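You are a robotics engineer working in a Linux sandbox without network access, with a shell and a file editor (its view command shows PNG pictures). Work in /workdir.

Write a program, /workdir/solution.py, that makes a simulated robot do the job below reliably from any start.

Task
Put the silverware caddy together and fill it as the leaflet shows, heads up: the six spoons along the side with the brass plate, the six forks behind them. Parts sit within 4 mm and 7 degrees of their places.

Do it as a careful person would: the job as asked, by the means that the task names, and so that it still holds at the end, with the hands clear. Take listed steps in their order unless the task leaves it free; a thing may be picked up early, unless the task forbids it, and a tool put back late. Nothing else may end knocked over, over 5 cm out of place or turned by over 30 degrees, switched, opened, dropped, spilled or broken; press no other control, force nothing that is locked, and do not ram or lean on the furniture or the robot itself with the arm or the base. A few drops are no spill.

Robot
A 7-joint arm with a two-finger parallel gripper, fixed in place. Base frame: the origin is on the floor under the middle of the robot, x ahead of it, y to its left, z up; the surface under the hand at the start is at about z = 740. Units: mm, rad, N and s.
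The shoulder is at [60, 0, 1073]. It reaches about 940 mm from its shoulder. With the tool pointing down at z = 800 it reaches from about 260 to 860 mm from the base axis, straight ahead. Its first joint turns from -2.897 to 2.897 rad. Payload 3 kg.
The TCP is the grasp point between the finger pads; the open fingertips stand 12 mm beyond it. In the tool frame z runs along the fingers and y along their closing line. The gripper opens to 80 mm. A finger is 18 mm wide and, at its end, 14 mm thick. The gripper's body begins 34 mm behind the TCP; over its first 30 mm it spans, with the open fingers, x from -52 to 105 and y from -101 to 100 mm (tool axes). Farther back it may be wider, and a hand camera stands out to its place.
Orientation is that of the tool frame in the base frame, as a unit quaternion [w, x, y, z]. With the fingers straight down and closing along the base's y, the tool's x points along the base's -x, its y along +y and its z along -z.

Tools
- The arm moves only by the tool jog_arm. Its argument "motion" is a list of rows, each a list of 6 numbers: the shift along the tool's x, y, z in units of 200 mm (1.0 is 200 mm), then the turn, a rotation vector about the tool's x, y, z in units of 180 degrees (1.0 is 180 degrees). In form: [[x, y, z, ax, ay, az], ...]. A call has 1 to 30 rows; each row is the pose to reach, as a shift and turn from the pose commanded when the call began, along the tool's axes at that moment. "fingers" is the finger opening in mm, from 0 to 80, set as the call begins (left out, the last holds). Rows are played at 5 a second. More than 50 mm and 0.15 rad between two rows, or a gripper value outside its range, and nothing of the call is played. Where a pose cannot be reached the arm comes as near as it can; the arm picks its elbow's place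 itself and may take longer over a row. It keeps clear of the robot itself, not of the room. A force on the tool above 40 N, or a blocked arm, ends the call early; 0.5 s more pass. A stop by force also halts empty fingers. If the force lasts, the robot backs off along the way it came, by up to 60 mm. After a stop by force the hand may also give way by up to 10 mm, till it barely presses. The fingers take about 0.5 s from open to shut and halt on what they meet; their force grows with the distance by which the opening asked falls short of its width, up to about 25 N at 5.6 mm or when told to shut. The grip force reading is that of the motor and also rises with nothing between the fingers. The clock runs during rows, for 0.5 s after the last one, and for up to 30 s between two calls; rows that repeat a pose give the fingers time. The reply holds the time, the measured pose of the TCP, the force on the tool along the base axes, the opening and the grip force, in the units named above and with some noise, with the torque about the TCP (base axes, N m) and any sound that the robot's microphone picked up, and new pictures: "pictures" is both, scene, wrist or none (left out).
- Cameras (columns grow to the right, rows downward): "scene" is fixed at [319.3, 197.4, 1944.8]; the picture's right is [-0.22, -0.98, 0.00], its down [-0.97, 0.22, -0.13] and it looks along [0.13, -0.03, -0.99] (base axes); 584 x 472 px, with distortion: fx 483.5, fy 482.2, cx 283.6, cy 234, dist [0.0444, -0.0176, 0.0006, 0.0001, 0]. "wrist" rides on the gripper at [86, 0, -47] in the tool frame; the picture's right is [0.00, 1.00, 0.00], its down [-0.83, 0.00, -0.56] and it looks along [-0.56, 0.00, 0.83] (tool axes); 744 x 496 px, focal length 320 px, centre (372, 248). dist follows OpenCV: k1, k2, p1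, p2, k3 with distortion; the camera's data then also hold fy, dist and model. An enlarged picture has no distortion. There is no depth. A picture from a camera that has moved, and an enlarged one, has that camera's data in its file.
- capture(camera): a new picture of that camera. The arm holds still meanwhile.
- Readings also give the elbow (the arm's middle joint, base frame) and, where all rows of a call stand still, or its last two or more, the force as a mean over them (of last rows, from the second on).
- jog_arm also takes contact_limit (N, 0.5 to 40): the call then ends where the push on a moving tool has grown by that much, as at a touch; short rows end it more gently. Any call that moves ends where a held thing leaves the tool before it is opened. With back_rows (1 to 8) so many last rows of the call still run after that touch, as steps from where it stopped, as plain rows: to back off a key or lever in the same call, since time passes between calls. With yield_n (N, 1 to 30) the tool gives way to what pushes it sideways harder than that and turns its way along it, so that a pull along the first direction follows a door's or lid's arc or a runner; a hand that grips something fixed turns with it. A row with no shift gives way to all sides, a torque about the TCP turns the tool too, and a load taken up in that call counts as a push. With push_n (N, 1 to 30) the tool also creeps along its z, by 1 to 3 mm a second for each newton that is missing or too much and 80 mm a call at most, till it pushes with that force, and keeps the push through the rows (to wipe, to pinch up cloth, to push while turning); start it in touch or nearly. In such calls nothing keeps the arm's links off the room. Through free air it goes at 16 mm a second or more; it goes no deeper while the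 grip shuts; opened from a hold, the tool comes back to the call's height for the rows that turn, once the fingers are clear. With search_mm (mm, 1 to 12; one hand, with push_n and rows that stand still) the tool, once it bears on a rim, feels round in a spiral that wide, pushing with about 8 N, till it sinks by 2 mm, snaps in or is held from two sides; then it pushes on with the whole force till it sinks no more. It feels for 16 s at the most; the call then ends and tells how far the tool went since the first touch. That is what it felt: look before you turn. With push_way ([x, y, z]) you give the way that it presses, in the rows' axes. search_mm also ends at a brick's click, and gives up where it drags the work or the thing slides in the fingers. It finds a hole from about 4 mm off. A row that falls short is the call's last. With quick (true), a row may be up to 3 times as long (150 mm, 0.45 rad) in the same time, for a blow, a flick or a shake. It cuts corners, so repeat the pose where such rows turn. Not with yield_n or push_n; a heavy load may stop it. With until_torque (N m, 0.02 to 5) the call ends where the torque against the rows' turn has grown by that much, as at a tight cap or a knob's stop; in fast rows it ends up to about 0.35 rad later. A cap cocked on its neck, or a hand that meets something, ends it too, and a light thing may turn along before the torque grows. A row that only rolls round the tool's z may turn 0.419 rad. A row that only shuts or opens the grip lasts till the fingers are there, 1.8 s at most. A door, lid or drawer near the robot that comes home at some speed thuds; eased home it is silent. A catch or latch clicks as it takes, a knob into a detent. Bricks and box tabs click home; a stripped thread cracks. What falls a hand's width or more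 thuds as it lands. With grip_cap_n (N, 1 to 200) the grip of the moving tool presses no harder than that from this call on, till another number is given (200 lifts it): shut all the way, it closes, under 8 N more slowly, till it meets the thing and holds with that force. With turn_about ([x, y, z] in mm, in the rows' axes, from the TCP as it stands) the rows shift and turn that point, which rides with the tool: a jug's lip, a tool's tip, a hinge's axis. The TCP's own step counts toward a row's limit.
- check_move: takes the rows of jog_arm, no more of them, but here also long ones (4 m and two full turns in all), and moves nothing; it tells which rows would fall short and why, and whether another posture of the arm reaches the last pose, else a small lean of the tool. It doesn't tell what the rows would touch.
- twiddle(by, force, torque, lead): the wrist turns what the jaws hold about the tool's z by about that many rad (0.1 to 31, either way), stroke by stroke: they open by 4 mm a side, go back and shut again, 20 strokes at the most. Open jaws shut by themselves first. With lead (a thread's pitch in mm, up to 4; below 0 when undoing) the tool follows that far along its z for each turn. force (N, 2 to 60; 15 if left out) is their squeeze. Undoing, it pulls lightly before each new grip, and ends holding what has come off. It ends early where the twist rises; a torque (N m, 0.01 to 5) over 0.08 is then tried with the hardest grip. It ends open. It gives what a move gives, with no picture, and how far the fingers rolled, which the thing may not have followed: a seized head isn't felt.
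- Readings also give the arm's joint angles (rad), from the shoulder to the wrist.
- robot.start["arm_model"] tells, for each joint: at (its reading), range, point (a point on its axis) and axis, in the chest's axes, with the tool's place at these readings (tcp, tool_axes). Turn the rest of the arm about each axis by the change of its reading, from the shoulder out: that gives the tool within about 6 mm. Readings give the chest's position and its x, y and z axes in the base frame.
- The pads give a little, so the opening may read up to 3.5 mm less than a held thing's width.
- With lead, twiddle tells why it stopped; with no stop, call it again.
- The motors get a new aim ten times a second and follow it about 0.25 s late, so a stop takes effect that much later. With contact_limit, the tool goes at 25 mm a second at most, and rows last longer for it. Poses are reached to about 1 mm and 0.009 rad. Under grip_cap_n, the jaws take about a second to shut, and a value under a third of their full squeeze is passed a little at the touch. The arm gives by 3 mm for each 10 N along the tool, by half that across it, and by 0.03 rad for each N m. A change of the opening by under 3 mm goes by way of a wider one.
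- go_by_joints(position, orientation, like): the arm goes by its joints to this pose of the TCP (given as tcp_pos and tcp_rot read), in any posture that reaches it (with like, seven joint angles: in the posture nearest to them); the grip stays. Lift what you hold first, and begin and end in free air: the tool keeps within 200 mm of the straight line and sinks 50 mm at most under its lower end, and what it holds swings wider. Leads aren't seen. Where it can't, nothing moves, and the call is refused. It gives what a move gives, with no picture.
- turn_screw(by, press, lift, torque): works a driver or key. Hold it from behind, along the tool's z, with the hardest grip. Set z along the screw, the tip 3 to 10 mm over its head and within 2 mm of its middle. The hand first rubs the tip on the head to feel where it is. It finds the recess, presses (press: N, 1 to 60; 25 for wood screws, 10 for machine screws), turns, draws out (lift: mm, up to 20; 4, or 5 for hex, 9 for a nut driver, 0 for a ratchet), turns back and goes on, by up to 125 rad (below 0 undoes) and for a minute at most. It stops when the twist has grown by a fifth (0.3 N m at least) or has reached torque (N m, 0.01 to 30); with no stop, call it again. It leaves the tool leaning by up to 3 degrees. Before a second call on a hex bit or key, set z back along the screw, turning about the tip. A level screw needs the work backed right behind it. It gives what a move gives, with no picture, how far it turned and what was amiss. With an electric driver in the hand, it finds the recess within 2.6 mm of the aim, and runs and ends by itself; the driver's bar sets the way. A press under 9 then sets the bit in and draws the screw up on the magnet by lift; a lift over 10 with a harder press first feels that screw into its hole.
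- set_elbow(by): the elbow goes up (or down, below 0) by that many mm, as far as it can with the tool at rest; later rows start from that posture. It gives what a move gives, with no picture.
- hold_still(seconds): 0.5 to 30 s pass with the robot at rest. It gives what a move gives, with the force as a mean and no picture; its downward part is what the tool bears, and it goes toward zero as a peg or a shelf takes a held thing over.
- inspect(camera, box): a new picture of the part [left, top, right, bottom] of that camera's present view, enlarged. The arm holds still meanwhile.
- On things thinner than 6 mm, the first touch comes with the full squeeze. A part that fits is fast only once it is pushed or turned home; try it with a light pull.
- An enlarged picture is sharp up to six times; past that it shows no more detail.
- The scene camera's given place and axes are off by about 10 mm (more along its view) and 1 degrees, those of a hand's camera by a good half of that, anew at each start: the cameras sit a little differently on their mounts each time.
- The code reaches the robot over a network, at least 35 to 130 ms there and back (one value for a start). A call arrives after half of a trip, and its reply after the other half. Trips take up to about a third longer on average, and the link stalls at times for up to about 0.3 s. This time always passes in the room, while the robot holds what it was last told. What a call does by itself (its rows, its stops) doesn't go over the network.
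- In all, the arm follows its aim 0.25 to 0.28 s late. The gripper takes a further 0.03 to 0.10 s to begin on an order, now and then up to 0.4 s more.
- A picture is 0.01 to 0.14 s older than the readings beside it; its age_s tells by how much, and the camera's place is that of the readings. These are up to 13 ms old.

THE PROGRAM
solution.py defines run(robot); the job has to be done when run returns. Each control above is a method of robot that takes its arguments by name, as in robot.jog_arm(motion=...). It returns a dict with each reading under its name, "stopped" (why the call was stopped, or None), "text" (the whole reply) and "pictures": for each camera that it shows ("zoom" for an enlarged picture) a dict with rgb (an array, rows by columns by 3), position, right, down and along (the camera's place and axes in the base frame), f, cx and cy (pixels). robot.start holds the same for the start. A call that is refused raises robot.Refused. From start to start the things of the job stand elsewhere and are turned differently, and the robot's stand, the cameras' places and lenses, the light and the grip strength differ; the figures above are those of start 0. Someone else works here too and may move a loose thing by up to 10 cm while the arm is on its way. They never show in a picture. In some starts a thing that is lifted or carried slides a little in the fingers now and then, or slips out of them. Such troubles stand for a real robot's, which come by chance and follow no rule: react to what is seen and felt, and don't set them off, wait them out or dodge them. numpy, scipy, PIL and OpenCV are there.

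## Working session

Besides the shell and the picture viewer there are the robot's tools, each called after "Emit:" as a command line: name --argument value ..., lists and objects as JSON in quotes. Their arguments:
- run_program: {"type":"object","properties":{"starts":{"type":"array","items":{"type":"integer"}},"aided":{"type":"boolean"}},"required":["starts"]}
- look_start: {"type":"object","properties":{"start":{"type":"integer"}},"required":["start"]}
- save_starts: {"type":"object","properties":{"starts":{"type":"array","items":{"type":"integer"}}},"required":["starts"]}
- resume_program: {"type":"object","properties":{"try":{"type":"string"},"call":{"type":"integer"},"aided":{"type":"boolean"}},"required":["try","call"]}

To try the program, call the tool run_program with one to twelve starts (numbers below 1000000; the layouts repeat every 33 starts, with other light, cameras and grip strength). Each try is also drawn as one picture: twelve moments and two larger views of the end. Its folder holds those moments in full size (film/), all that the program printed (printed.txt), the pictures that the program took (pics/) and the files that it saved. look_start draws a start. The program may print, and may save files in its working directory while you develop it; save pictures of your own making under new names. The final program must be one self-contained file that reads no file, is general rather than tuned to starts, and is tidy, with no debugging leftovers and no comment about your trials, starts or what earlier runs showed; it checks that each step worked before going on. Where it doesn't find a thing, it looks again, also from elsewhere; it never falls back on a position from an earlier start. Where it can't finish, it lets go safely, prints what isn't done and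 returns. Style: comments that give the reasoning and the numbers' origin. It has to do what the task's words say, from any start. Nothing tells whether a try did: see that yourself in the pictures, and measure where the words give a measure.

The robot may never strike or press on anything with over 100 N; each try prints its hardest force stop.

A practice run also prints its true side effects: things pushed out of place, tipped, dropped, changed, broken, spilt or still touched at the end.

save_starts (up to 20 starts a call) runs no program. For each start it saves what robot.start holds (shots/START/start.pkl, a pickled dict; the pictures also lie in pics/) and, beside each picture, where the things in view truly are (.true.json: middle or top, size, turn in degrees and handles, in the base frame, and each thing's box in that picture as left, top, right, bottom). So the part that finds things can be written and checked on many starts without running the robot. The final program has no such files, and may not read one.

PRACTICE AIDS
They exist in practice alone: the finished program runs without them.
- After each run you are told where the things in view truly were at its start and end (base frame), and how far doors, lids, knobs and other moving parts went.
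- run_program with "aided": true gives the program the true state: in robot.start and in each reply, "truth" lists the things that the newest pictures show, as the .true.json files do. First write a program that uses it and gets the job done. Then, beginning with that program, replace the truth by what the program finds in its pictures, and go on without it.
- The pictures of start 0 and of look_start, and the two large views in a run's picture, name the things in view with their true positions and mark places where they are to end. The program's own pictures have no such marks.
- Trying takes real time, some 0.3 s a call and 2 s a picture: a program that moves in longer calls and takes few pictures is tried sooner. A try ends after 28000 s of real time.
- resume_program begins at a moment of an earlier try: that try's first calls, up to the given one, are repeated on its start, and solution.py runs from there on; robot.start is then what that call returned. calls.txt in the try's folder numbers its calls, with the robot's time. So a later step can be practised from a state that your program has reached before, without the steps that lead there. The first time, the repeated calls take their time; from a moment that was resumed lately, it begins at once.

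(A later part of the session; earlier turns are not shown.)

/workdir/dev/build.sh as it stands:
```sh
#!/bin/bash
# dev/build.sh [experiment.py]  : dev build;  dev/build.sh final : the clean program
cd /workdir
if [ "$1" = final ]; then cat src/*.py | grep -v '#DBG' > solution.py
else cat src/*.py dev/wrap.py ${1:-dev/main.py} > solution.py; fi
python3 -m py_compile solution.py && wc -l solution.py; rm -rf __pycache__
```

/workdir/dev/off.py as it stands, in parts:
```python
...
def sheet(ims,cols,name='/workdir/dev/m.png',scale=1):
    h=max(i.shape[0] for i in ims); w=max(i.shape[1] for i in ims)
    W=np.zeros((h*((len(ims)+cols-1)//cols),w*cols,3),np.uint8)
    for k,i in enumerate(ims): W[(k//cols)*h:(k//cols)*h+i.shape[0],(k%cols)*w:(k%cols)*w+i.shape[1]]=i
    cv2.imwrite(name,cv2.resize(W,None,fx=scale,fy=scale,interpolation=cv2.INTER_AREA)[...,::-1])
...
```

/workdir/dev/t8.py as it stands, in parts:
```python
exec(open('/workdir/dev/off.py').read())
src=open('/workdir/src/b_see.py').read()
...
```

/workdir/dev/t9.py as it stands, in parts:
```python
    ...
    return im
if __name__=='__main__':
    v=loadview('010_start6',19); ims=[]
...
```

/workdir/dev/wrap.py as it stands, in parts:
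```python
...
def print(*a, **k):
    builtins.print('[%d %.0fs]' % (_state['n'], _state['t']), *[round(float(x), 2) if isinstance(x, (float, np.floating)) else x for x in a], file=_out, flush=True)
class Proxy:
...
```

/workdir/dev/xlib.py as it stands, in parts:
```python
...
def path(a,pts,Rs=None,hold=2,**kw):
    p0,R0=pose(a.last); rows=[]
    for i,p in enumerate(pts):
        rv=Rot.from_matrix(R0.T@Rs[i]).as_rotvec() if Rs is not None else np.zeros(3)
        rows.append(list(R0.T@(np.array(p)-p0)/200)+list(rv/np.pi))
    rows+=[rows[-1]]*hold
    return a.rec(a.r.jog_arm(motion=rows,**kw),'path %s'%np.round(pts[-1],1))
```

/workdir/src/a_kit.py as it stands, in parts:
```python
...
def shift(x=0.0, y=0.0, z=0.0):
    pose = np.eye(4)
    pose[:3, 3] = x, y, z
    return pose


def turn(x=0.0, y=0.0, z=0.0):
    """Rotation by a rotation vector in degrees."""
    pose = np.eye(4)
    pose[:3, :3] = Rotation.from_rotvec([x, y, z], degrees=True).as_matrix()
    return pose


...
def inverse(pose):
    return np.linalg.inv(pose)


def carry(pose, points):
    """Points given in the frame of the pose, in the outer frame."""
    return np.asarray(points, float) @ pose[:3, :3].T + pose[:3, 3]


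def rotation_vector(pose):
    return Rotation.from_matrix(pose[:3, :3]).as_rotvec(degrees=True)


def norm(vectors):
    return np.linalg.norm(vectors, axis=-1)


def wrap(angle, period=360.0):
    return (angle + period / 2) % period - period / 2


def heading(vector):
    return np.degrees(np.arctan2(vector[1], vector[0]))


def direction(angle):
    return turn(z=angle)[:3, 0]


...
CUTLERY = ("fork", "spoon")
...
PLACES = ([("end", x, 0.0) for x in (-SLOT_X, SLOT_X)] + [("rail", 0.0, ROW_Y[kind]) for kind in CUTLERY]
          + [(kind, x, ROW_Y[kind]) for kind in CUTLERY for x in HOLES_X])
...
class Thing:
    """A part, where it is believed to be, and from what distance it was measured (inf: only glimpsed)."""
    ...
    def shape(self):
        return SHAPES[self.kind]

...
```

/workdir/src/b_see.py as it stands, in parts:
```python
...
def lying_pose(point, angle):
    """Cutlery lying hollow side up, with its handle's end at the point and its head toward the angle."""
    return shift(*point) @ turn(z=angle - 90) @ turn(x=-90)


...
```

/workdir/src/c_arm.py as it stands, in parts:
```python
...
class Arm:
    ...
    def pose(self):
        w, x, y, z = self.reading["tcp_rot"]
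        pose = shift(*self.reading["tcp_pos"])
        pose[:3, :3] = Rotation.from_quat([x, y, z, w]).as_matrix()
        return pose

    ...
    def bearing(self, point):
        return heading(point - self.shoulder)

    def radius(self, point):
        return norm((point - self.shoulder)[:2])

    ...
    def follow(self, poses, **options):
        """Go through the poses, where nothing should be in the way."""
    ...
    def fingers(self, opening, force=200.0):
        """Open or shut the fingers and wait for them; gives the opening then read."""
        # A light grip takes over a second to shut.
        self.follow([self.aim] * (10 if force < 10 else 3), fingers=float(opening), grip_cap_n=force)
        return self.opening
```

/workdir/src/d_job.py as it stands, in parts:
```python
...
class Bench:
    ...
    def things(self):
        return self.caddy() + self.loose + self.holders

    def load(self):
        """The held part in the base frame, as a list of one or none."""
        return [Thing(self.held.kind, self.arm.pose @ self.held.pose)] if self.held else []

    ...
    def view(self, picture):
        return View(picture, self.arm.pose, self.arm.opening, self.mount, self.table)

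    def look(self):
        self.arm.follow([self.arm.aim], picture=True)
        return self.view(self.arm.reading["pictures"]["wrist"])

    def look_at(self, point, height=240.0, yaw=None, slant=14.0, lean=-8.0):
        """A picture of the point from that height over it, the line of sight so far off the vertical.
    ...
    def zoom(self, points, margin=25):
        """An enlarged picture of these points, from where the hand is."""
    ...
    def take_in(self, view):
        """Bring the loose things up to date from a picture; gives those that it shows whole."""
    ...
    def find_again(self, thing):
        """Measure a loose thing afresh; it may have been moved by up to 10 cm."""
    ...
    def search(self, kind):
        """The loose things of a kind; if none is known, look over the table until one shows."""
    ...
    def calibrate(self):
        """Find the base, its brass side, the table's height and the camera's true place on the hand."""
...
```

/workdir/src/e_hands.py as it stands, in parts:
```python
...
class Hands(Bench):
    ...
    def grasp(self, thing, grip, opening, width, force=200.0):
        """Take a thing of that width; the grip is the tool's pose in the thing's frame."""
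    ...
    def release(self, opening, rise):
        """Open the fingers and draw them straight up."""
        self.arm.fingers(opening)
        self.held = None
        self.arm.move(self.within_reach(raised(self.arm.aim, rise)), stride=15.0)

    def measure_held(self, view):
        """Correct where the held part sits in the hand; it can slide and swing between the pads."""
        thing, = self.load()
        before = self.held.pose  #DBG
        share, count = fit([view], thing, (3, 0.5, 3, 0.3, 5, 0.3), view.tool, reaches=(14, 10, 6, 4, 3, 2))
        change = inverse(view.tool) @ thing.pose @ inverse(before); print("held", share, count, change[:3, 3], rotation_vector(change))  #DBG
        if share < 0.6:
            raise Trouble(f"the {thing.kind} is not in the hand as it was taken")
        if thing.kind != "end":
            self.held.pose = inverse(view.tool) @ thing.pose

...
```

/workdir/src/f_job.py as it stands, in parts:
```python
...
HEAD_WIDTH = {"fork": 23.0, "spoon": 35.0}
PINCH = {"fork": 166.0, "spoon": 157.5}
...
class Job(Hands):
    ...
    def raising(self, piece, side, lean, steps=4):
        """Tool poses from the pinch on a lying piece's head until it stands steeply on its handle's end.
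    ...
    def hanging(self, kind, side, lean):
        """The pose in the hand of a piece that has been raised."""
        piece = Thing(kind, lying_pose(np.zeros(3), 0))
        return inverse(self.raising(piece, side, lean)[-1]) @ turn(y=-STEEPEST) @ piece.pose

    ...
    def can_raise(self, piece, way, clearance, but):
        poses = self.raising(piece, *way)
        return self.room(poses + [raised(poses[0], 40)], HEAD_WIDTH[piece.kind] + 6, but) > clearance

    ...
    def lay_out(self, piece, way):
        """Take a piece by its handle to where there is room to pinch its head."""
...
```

```bash
cd /workdir && cat > dev/lay.py <<'EOF'
exec(open('/workdir/dev/off.py').read())
import json
class Fake:
    def __init__(s,st): s.start=st
def layout(S):
    st=pickle.load(open(f'/workdir/shots/{S}/start.pkl','rb')); T={}
    for f in glob.glob(f'/workdir/shots/{S}/**/*.true.json',recursive=True):
        t=json.load(open(f)); t=t['things'] if isinstance(t,dict) else t
        for x in t: T[(x['name'],tuple(x['centre']))]=x
    j=Job(Fake(st))
    for x in T.values():
        k=x['name'].split()[-1]; c=np.array(x['centre'],float)
        if k=='base': j.base=Thing(k,shift(*c+[0,0,13])@turn(z=x['yaw']))
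        elif k=='end': j.loose.append(Thing(k,shift(*c-[0,0,52])@turn(z=x['yaw'])))
        elif k=='rail': j.loose.append(Thing(k,shift(*c-[0,0,6])@turn(z=x['yaw'])))
        elif k in CUTLERY: j.loose.append(Thing(k,lying_pose(np.append(c[:2],747.5)-direction(x['yaw']+90)*(95 if k=='fork' else 92.5),x['yaw']+90)))
    j.footprints=np.vstack([carry(t.pose,t.shape.corners)[:,:2] for t in j.things()])
    return j
if __name__=='__main__' and len(sys.argv)==1:
    ims=[]
    for S in range(12):
        j=layout(S); a=j.arm; b=a.bearing(j.base.middle); K=inverse(shift(*a.shoulder)@turn(z=b))
        im=np.full((270,500,3),255,np.uint8); P=lambda p:tuple((np.array([250,400])-carry(K,p)[[1,0]]*0.38).astype(int).tolist())
        for r in (747,790,853): cv2.circle(im,(250,400),int(r*.38),(200,200,200))
        for t in j.things():
            for s in t.shape.solids: cv2.fillConvexPoly(im,cv2.convexHull(np.array([P(p) for p in carry(t.pose,s.corners)])),{'fork':(0,150,150),'spoon':(200,0,200),'base':(60,60,60),'end':(0,150,0),'rail':(200,150,50)}[t.kind])
        cv2.putText(im,str(S),(4,14),0,.5,(255,0,0)); ims.append(im)
        print(S,[sum(t.kind==k for t in j.loose) for k in ('end','rail','fork','spoon')],'base r %.0f yaw %.0f'%(a.radius(j.base.middle),wrap(heading(j.base.pose[:3,1])-b)),'handle r',sorted(int(a.radius(carry(t.pose,[0,0,20]))) for t in j.loose if t.kind in CUTLERY)[-3:],'shoulder z %.0f'%a.shoulder[2])
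    sheet(ims,3)
EOF
python3 dev/lay.py
```

```text
0 [2, 2, 6, 5] base r 565 yaw -12 handle r [658, 689, 831] shoulder z 1073
1 [2, 2, 6, 5] base r 595 yaw 0 handle r [613, 625, 704] shoulder z 1073
2 [2, 2, 6, 5] base r 732 yaw -3 handle r [685, 697, 750] shoulder z 1073
3 [2, 2, 6, 5] base r 657 yaw -3 handle r [658, 720, 742] shoulder z 1073
4 [2, 2, 6, 5] base r 675 yaw -1 handle r [637, 648, 759] shoulder z 1073
5 [2, 2, 6, 5] base r 713 yaw -7 handle r [685, 697, 744] shoulder z 1073
6 [2, 2, 6, 5] base r 631 yaw 18 handle r [663, 702, 798] shoulder z 1073
7 [2, 2, 6, 5] base r 688 yaw 0 handle r [685, 697, 756] shoulder z 1073
8 [2, 2, 6, 5] base r 690 yaw -2 handle r [685, 720, 774] shoulder z 1073
9 [2, 2, 6, 5] base r 616 yaw -13 handle r [612, 662, 767] shoulder z 1073
10 [2, 2, 6, 5] base r 694 yaw -17 handle r [663, 702, 810] shoulder z 1073
11 [2, 2, 6, 5] base r 565 yaw -166 handle r [579, 580, 698] shoulder z 1073
```

View /workdir/dev/m.png

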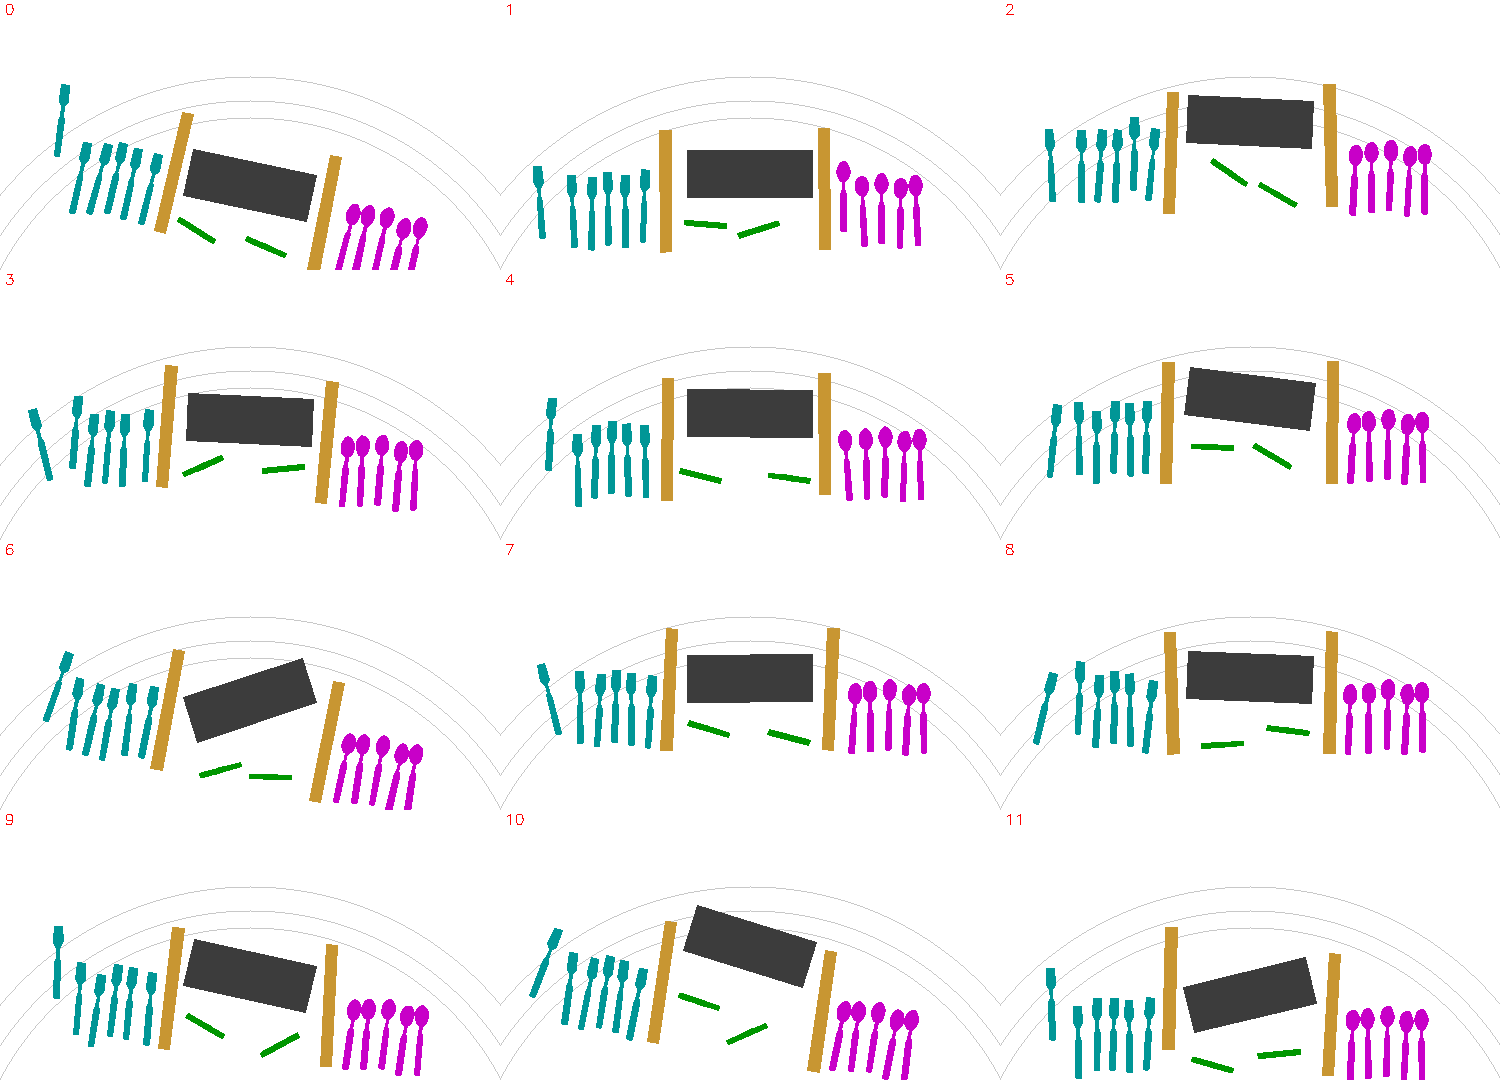

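```bash
cd /workdir && cat > dev/e4.py <<'EOF'
def run(robot):
    robot=Proxy(robot); b=Job(robot); arm=b.arm
    b.calibrate()
    for p in PLACES[:4]: b.fitted[p]=shift(z=-300)
    for kind,trials in (('fork',(166,158,151,172)),('spoon',(157.5,152,162))):
      try:
        th=b.search(kind); t=max(th,key=lambda t:norm(t.middle-b.base.middle)); 
        b.take_in(b.look_at(t.middle,350.)); t=max(b.search(kind),key=lambda t:norm(t.middle-b.base.middle)); t=b.find_again(t)
        if not b.can_raise(t,(1,28),2,t): t=b.lay_out(t,(1,28))
        for L in trials:
          try:
            t=b.find_again(t); PINCH[kind]=L; path=b.raising(t,1,28,steps=16); print('==',kind,L,t.middle)
            b.grasp(t,inverse(t.pose)@path[0],HEAD_WIDTH[kind]+6,HEAD_WIDTH[kind],3.0)
            arm.follow(path+path[-1:]); b.held.pose=b.hanging(kind,1,28)
            for f in (6.,10.,16.,200.):
                print('force',f,arm.fingers(0,f),arm.reading['grip_force'])
                if f in (6.,200.): b.measure_held(b.look())
            b.zoom(carry(arm.pose,[[0,-30,-20],[0,30,40]]),5)
            arm.fingers(0,3.0); arm.follow(path[::-1]); b.release(HEAD_WIDTH[kind]+8,30); b.loose.append(t)
          except Trouble as e: print('trouble',e); b.held=None; arm.fingers(60); b.loose.append(t)
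      except Exception: print(traceback.format_exc())
EOF
python3 - <<'EOF'
p='/workdir/src/e_hands.py'; s=open(p).read()
s=s.replace('''change = inverse(view.tool) @ thing.pose @ inverse(before); print("held", share, count, change[:3, 3], rotation_vector(change))''','''change = inverse(view.tool) @ thing.pose @ inverse(before); print("held", share, count, change[:3, 3], rotation_vector(change), carry(change, before[:3, 3]) - before[:3, 3])''')
open(p,'w').write(s)
EOF
dev/build.sh dev/e4.py
```

```text
1426 solution.py
```

Emit:
run_program --starts '[1,4]'

```text
start 1: the program ran to its end; ended at 193 s after 79 calls; force stops 2, the hardest at 42 N; side effects: none; picture: runs/013_start1/film.png
truly, at the start (base frame, mm): slate caddy base middle [483.0, 418.0, 753.0], turned -45.0 degrees; pine tree end middle [307.0, 408.0, 813.0], turned -50.0 degrees; pine tree end middle [395.0, 299.0, 813.0], turned -28.0 degrees; caddy rail middle [295.0, 544.0, 746.0], turned 45.0 degrees; caddy rail middle [593.0, 251.0, 746.0], turned 45.0 degrees; bistro fork middle [227.0, 557.0, 747.0], turned -47.0 degrees; bistro fork middle [182.0, 582.0, 747.0], turned -45.0 degrees; bistro fork middle [155.0, 619.0, 747.0], turned -45.0 degrees; bistro fork middle [116.0, 640.0, 747.0], turned -46.0 degrees; bistro fork middle [85.0, 680.0, 747.0], turned -43.0 degrees; bistro fork middle [41.0, 758.0, 747.0], turned -41.0 degrees; bistro spoon middle [614.0, 201.0, 747.0], turned -45.0 degrees; bistro spoon middle [623.0, 138.0, 747.0], turned -43.0 degrees; bistro spoon middle [662.0, 108.0, 747.0], turned -45.0 degrees; bistro spoon middle [688.0, 64.0, 747.0], turned -46.0 degrees; bistro spoon middle [723.0, 39.0, 747.0], turned -43.0 degrees
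truly, at the end (base frame, mm): slate caddy base middle [483.0, 418.0, 753.0], turned -45.0 degrees; pine tree end middle [328.0, 386.0, 813.0], turned -61.0 degrees; pine tree end middle [388.0, 303.0, 813.0], turned -29.0 degrees; caddy rail middle [295.0, 545.0, 746.0], turned 45.0 degrees; caddy rail middle [593.0, 251.0, 746.0], turned 45.0 degrees; bistro fork middle [227.0, 557.0, 747.0], turned -47.0 degrees; bistro fork middle [182.0, 582.0, 747.0], turned -45.0 degrees; bistro fork middle [155.0, 619.0, 747.0], turned -45.0 degrees; bistro fork middle [116.0, 640.0, 747.0], turned -46.0 degrees; bistro fork middle [85.0, 680.0, 747.0], turned -43.0 degrees; bistro fork middle [287.0, 462.0, 763.0], turned -1.0 degrees; bistro spoon middle [614.0, 201.0, 747.0], turned -45.0 degrees; bistro spoon middle [623.0, 138.0, 747.0], turned -43.0 degrees; bistro spoon middle [662.0, 108.0, 747.0], turned -45.0 degrees; bistro spoon middle [688.0, 64.0, 747.0], turned -46.0 degrees; bistro spoon middle [723.0, 39.0, 747.0], turned -43.0 degrees

start 4: the program ran to its end; ended at 175 s after 82 calls; force stops 0; side effects: none; picture: runs/013_start4/film.png
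truly, at the start (base frame, mm): slate caddy base middle [532.0, 483.0, 753.0], turned -45.0 degrees; pine tree end middle [323.0, 457.0, 813.0], turned -58.0 degrees; pine tree end middle [487.0, 289.0, 813.0], turned -52.0 degrees; caddy rail middle [329.0, 586.0, 746.0], turned 45.0 degrees; caddy rail middle [635.0, 307.0, 746.0], turned 46.0 degrees; bistro fork middle [246.0, 585.0, 747.0], turned -43.0 degrees; bistro fork middle [216.0, 620.0, 747.0], turned -43.0 degrees; bistro fork middle [190.0, 654.0, 747.0], turned -45.0 degrees; bistro fork middle [152.0, 676.0, 747.0], turned -46.0 degrees; bistro fork middle [103.0, 692.0, 747.0], turned -43.0 degrees; bistro fork middle [118.0, 811.0, 747.0], turned -47.0 degrees; bistro spoon middle [619.0, 207.0, 747.0], turned -40.0 degrees; bistro spoon middle [658.0, 174.0, 747.0], turned -43.0 degrees; bistro spoon middle [697.0, 143.0, 747.0], turned -45.0 degrees; bistro spoon middle [724.0, 100.0, 747.0], turned -46.0 degrees; bistro spoon middle [758.0, 74.0, 747.0], turned -43.0 degrees
truly, at the end (base frame, mm): slate caddy base middle [544.0, 467.0, 753.0], turned -43.0 degrees; pine tree end middle [334.0, 451.0, 813.0], turned -66.0 degrees; caddy rail middle [325.0, 590.0, 746.0], turned 46.0 degrees; caddy rail middle [639.0, 304.0, 746.0], turned 46.0 degrees; bistro fork middle [246.0, 585.0, 747.0], turned -43.0 degrees; bistro fork middle [216.0, 620.0, 747.0], turned -43.0 degrees; bistro fork middle [190.0, 654.0, 747.0], turned -45.0 degrees; bistro fork middle [152.0, 676.0, 747.0], turned -46.0 degrees; bistro fork middle [103.0, 692.0, 747.0], turned -43.0 degrees; bistro fork middle [341.0, 558.0, 749.0], turned -37.0 degrees; bistro spoon middle [619.0, 207.0, 747.0], turned -40.0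 degrees; bistro spoon middle [658.0, 174.0, 747.0], turned -43.0 degrees; bistro spoon middle [697.0, 143.0, 747.0], turned -45.0 degrees; bistro spoon middle [724.0, 100.0, 747.0], turned -46.0 degrees; bistro spoon middle [758.0, 74.0, 747.0], turned -43.0 degrees; bistro spoon middle [533.0, 246.0, 753.0], turned -80.0 degrees
```

```bash
cd /workdir; for s in 1 4; do echo == $s; cut -c1-200 runs/013_start$s/out.txt | grep -v checkpoint; done
```

```text
== 1
[6 23s] calib 0.87 0.78 [483.43 417.6  766.  ] 135.03
[6 23s] brass [np.float64(0.9691565036773682), np.float64(0.14118659496307373)]
[9 31s] table 0.2
[17 53s] grasp fork 14.0 [ 0.8 -0.1  0.1]
[23 66s] == fork 166 [290.11 465.58 747.7 ]
[26 72s] trouble the fingers met something on their way round the fork
[28 77s] == fork 158 [289.52 460.06 747.7 ]
[32 85s] trouble the fingers met something on their way round the fork
[34 89s] == fork 151 [289.15 466.73 747.7 ]
[38 97s] trouble the fingers met something on their way round the fork
[39 98s] Traceback (most recent call last):
  File "solution.py", line 1418, in run
    b.grasp(t,inverse(t.pose)@path[0],HEAD_WIDTH[kind]+6,HEAD_WIDTH[kind],3.0)
    ~~~~~~~^^^^^^^^^^^^^^^^^^^^^^^^^^^^^^^^^^^^^^^^^^^^^^^^^^^^^^^^^^^^^^^^^^^
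  File "solution.py", line 1138, in grasp
    raise Trouble(f"the fingers met something on their way round the {thing.kind}")
<run_path>.Trouble: the fingers met something on their way round the fork

During handling of the above exception, another exception occurred:

Traceback (most recent call last):
  File "solution.py", line 1425, in run
    except Trouble as e: print('trouble',e); b.held=None; arm.fingers(60); b.loose.append(t)
                                                          ~~~~~~~~~~~^^^^
  File "solution.py", line 846, in fingers
    self.follow([self.aim] * (10 if force < 10 else 3), fingers=float(opening), grip_cap_n=force)
    ~~~~~~~~~~~^^^^^^^^^^^^^^^^^^^^^^^^^^^^^^^^^^^^^^^^^^^^^^^^^^^^^^^^^^^^^^^^^^^^^^^^^^^^^^^^^^
  File "solution.py", line 810, in follow
    raise Trouble(f"the move was {stopped.split(';')[0]}")
<run_path>.Trouble: the move was stopped in row 1: the force on the tool passed its limit at 40 N (the readings are from after the stop)

[46 118s] grasp spoon 14.0 [-0.16  0.69 -1.3 ]
[55 140s] == spoon 157.5 [478.97 202.64 747.7 ]
[62 151s] trouble the fingers met something on their way round the spoon
[64 157s] == spoon 152 [479.1  202.77 747.7 ]
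[68 168s] grasp spoon 34.7 [ 0.18 -0.48  0.4 ]
[70 175s] force 6.0 34.6 3.8
[71 176s] held 0.86 77 [-4.58 -1.25  6.07] [ 0.92 -0.01 -0.11] [-4.6  -3.78  6.06]
[72 177s] force 10.0 34.1 9.2
[73 178s] trouble the move was stopped in row 3: the held thing left the tool
[75 185s] == spoon 162 [448.01 191.87 747.7 ]
[78 192s] trouble the move was stopped in row 1: the force on the tool passed its limit at 42 N (the readings are from after the stop)
== 4
[7 25s] calib 0.88 0.78 [531.78 482.77 766.  ] 134.77
[7 25s] brass [np.float64(0.9028558731079102), np.float64(0.16554713249206543)]
[10 33s] table 0.3
[18 54s] grasp fork 14.2 [ 0.01  0.43 -0.51]
[24 66s] == fork 166 [342.39 557.9  747.8 ]
[30 75s] trouble the fingers met something on their way round the fork
[32 79s] == fork 158 [341.64 557.97 747.8 ]
[36 86s] trouble the fingers met something on their way round the fork
[38 90s] == fork 151 [341.57 558.29 747.8 ]
[42 97s] trouble the fingers met something on their way round the fork
[44 100s] == fork 172 [340.98 558.32 747.8 ]
[48 108s] trouble the fingers met something on their way round the fork
[57 130s] grasp spoon 14.2 [ 0.03  0.66 -0.2 ]
[63 142s] == spoon 157.5 [533.24 246.59 747.8 ]
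[70 152s] trouble the fingers met something on their way round the spoon
[72 156s] == spoon 152 [532.55 246.53 747.8 ]
[75 162s] trouble the fingers met something on their way round the spoon
[77 166s] == spoon 162 [532.53 246.01 747.8 ]
[81 173s] trouble the fingers met something on their way round the spoon
```

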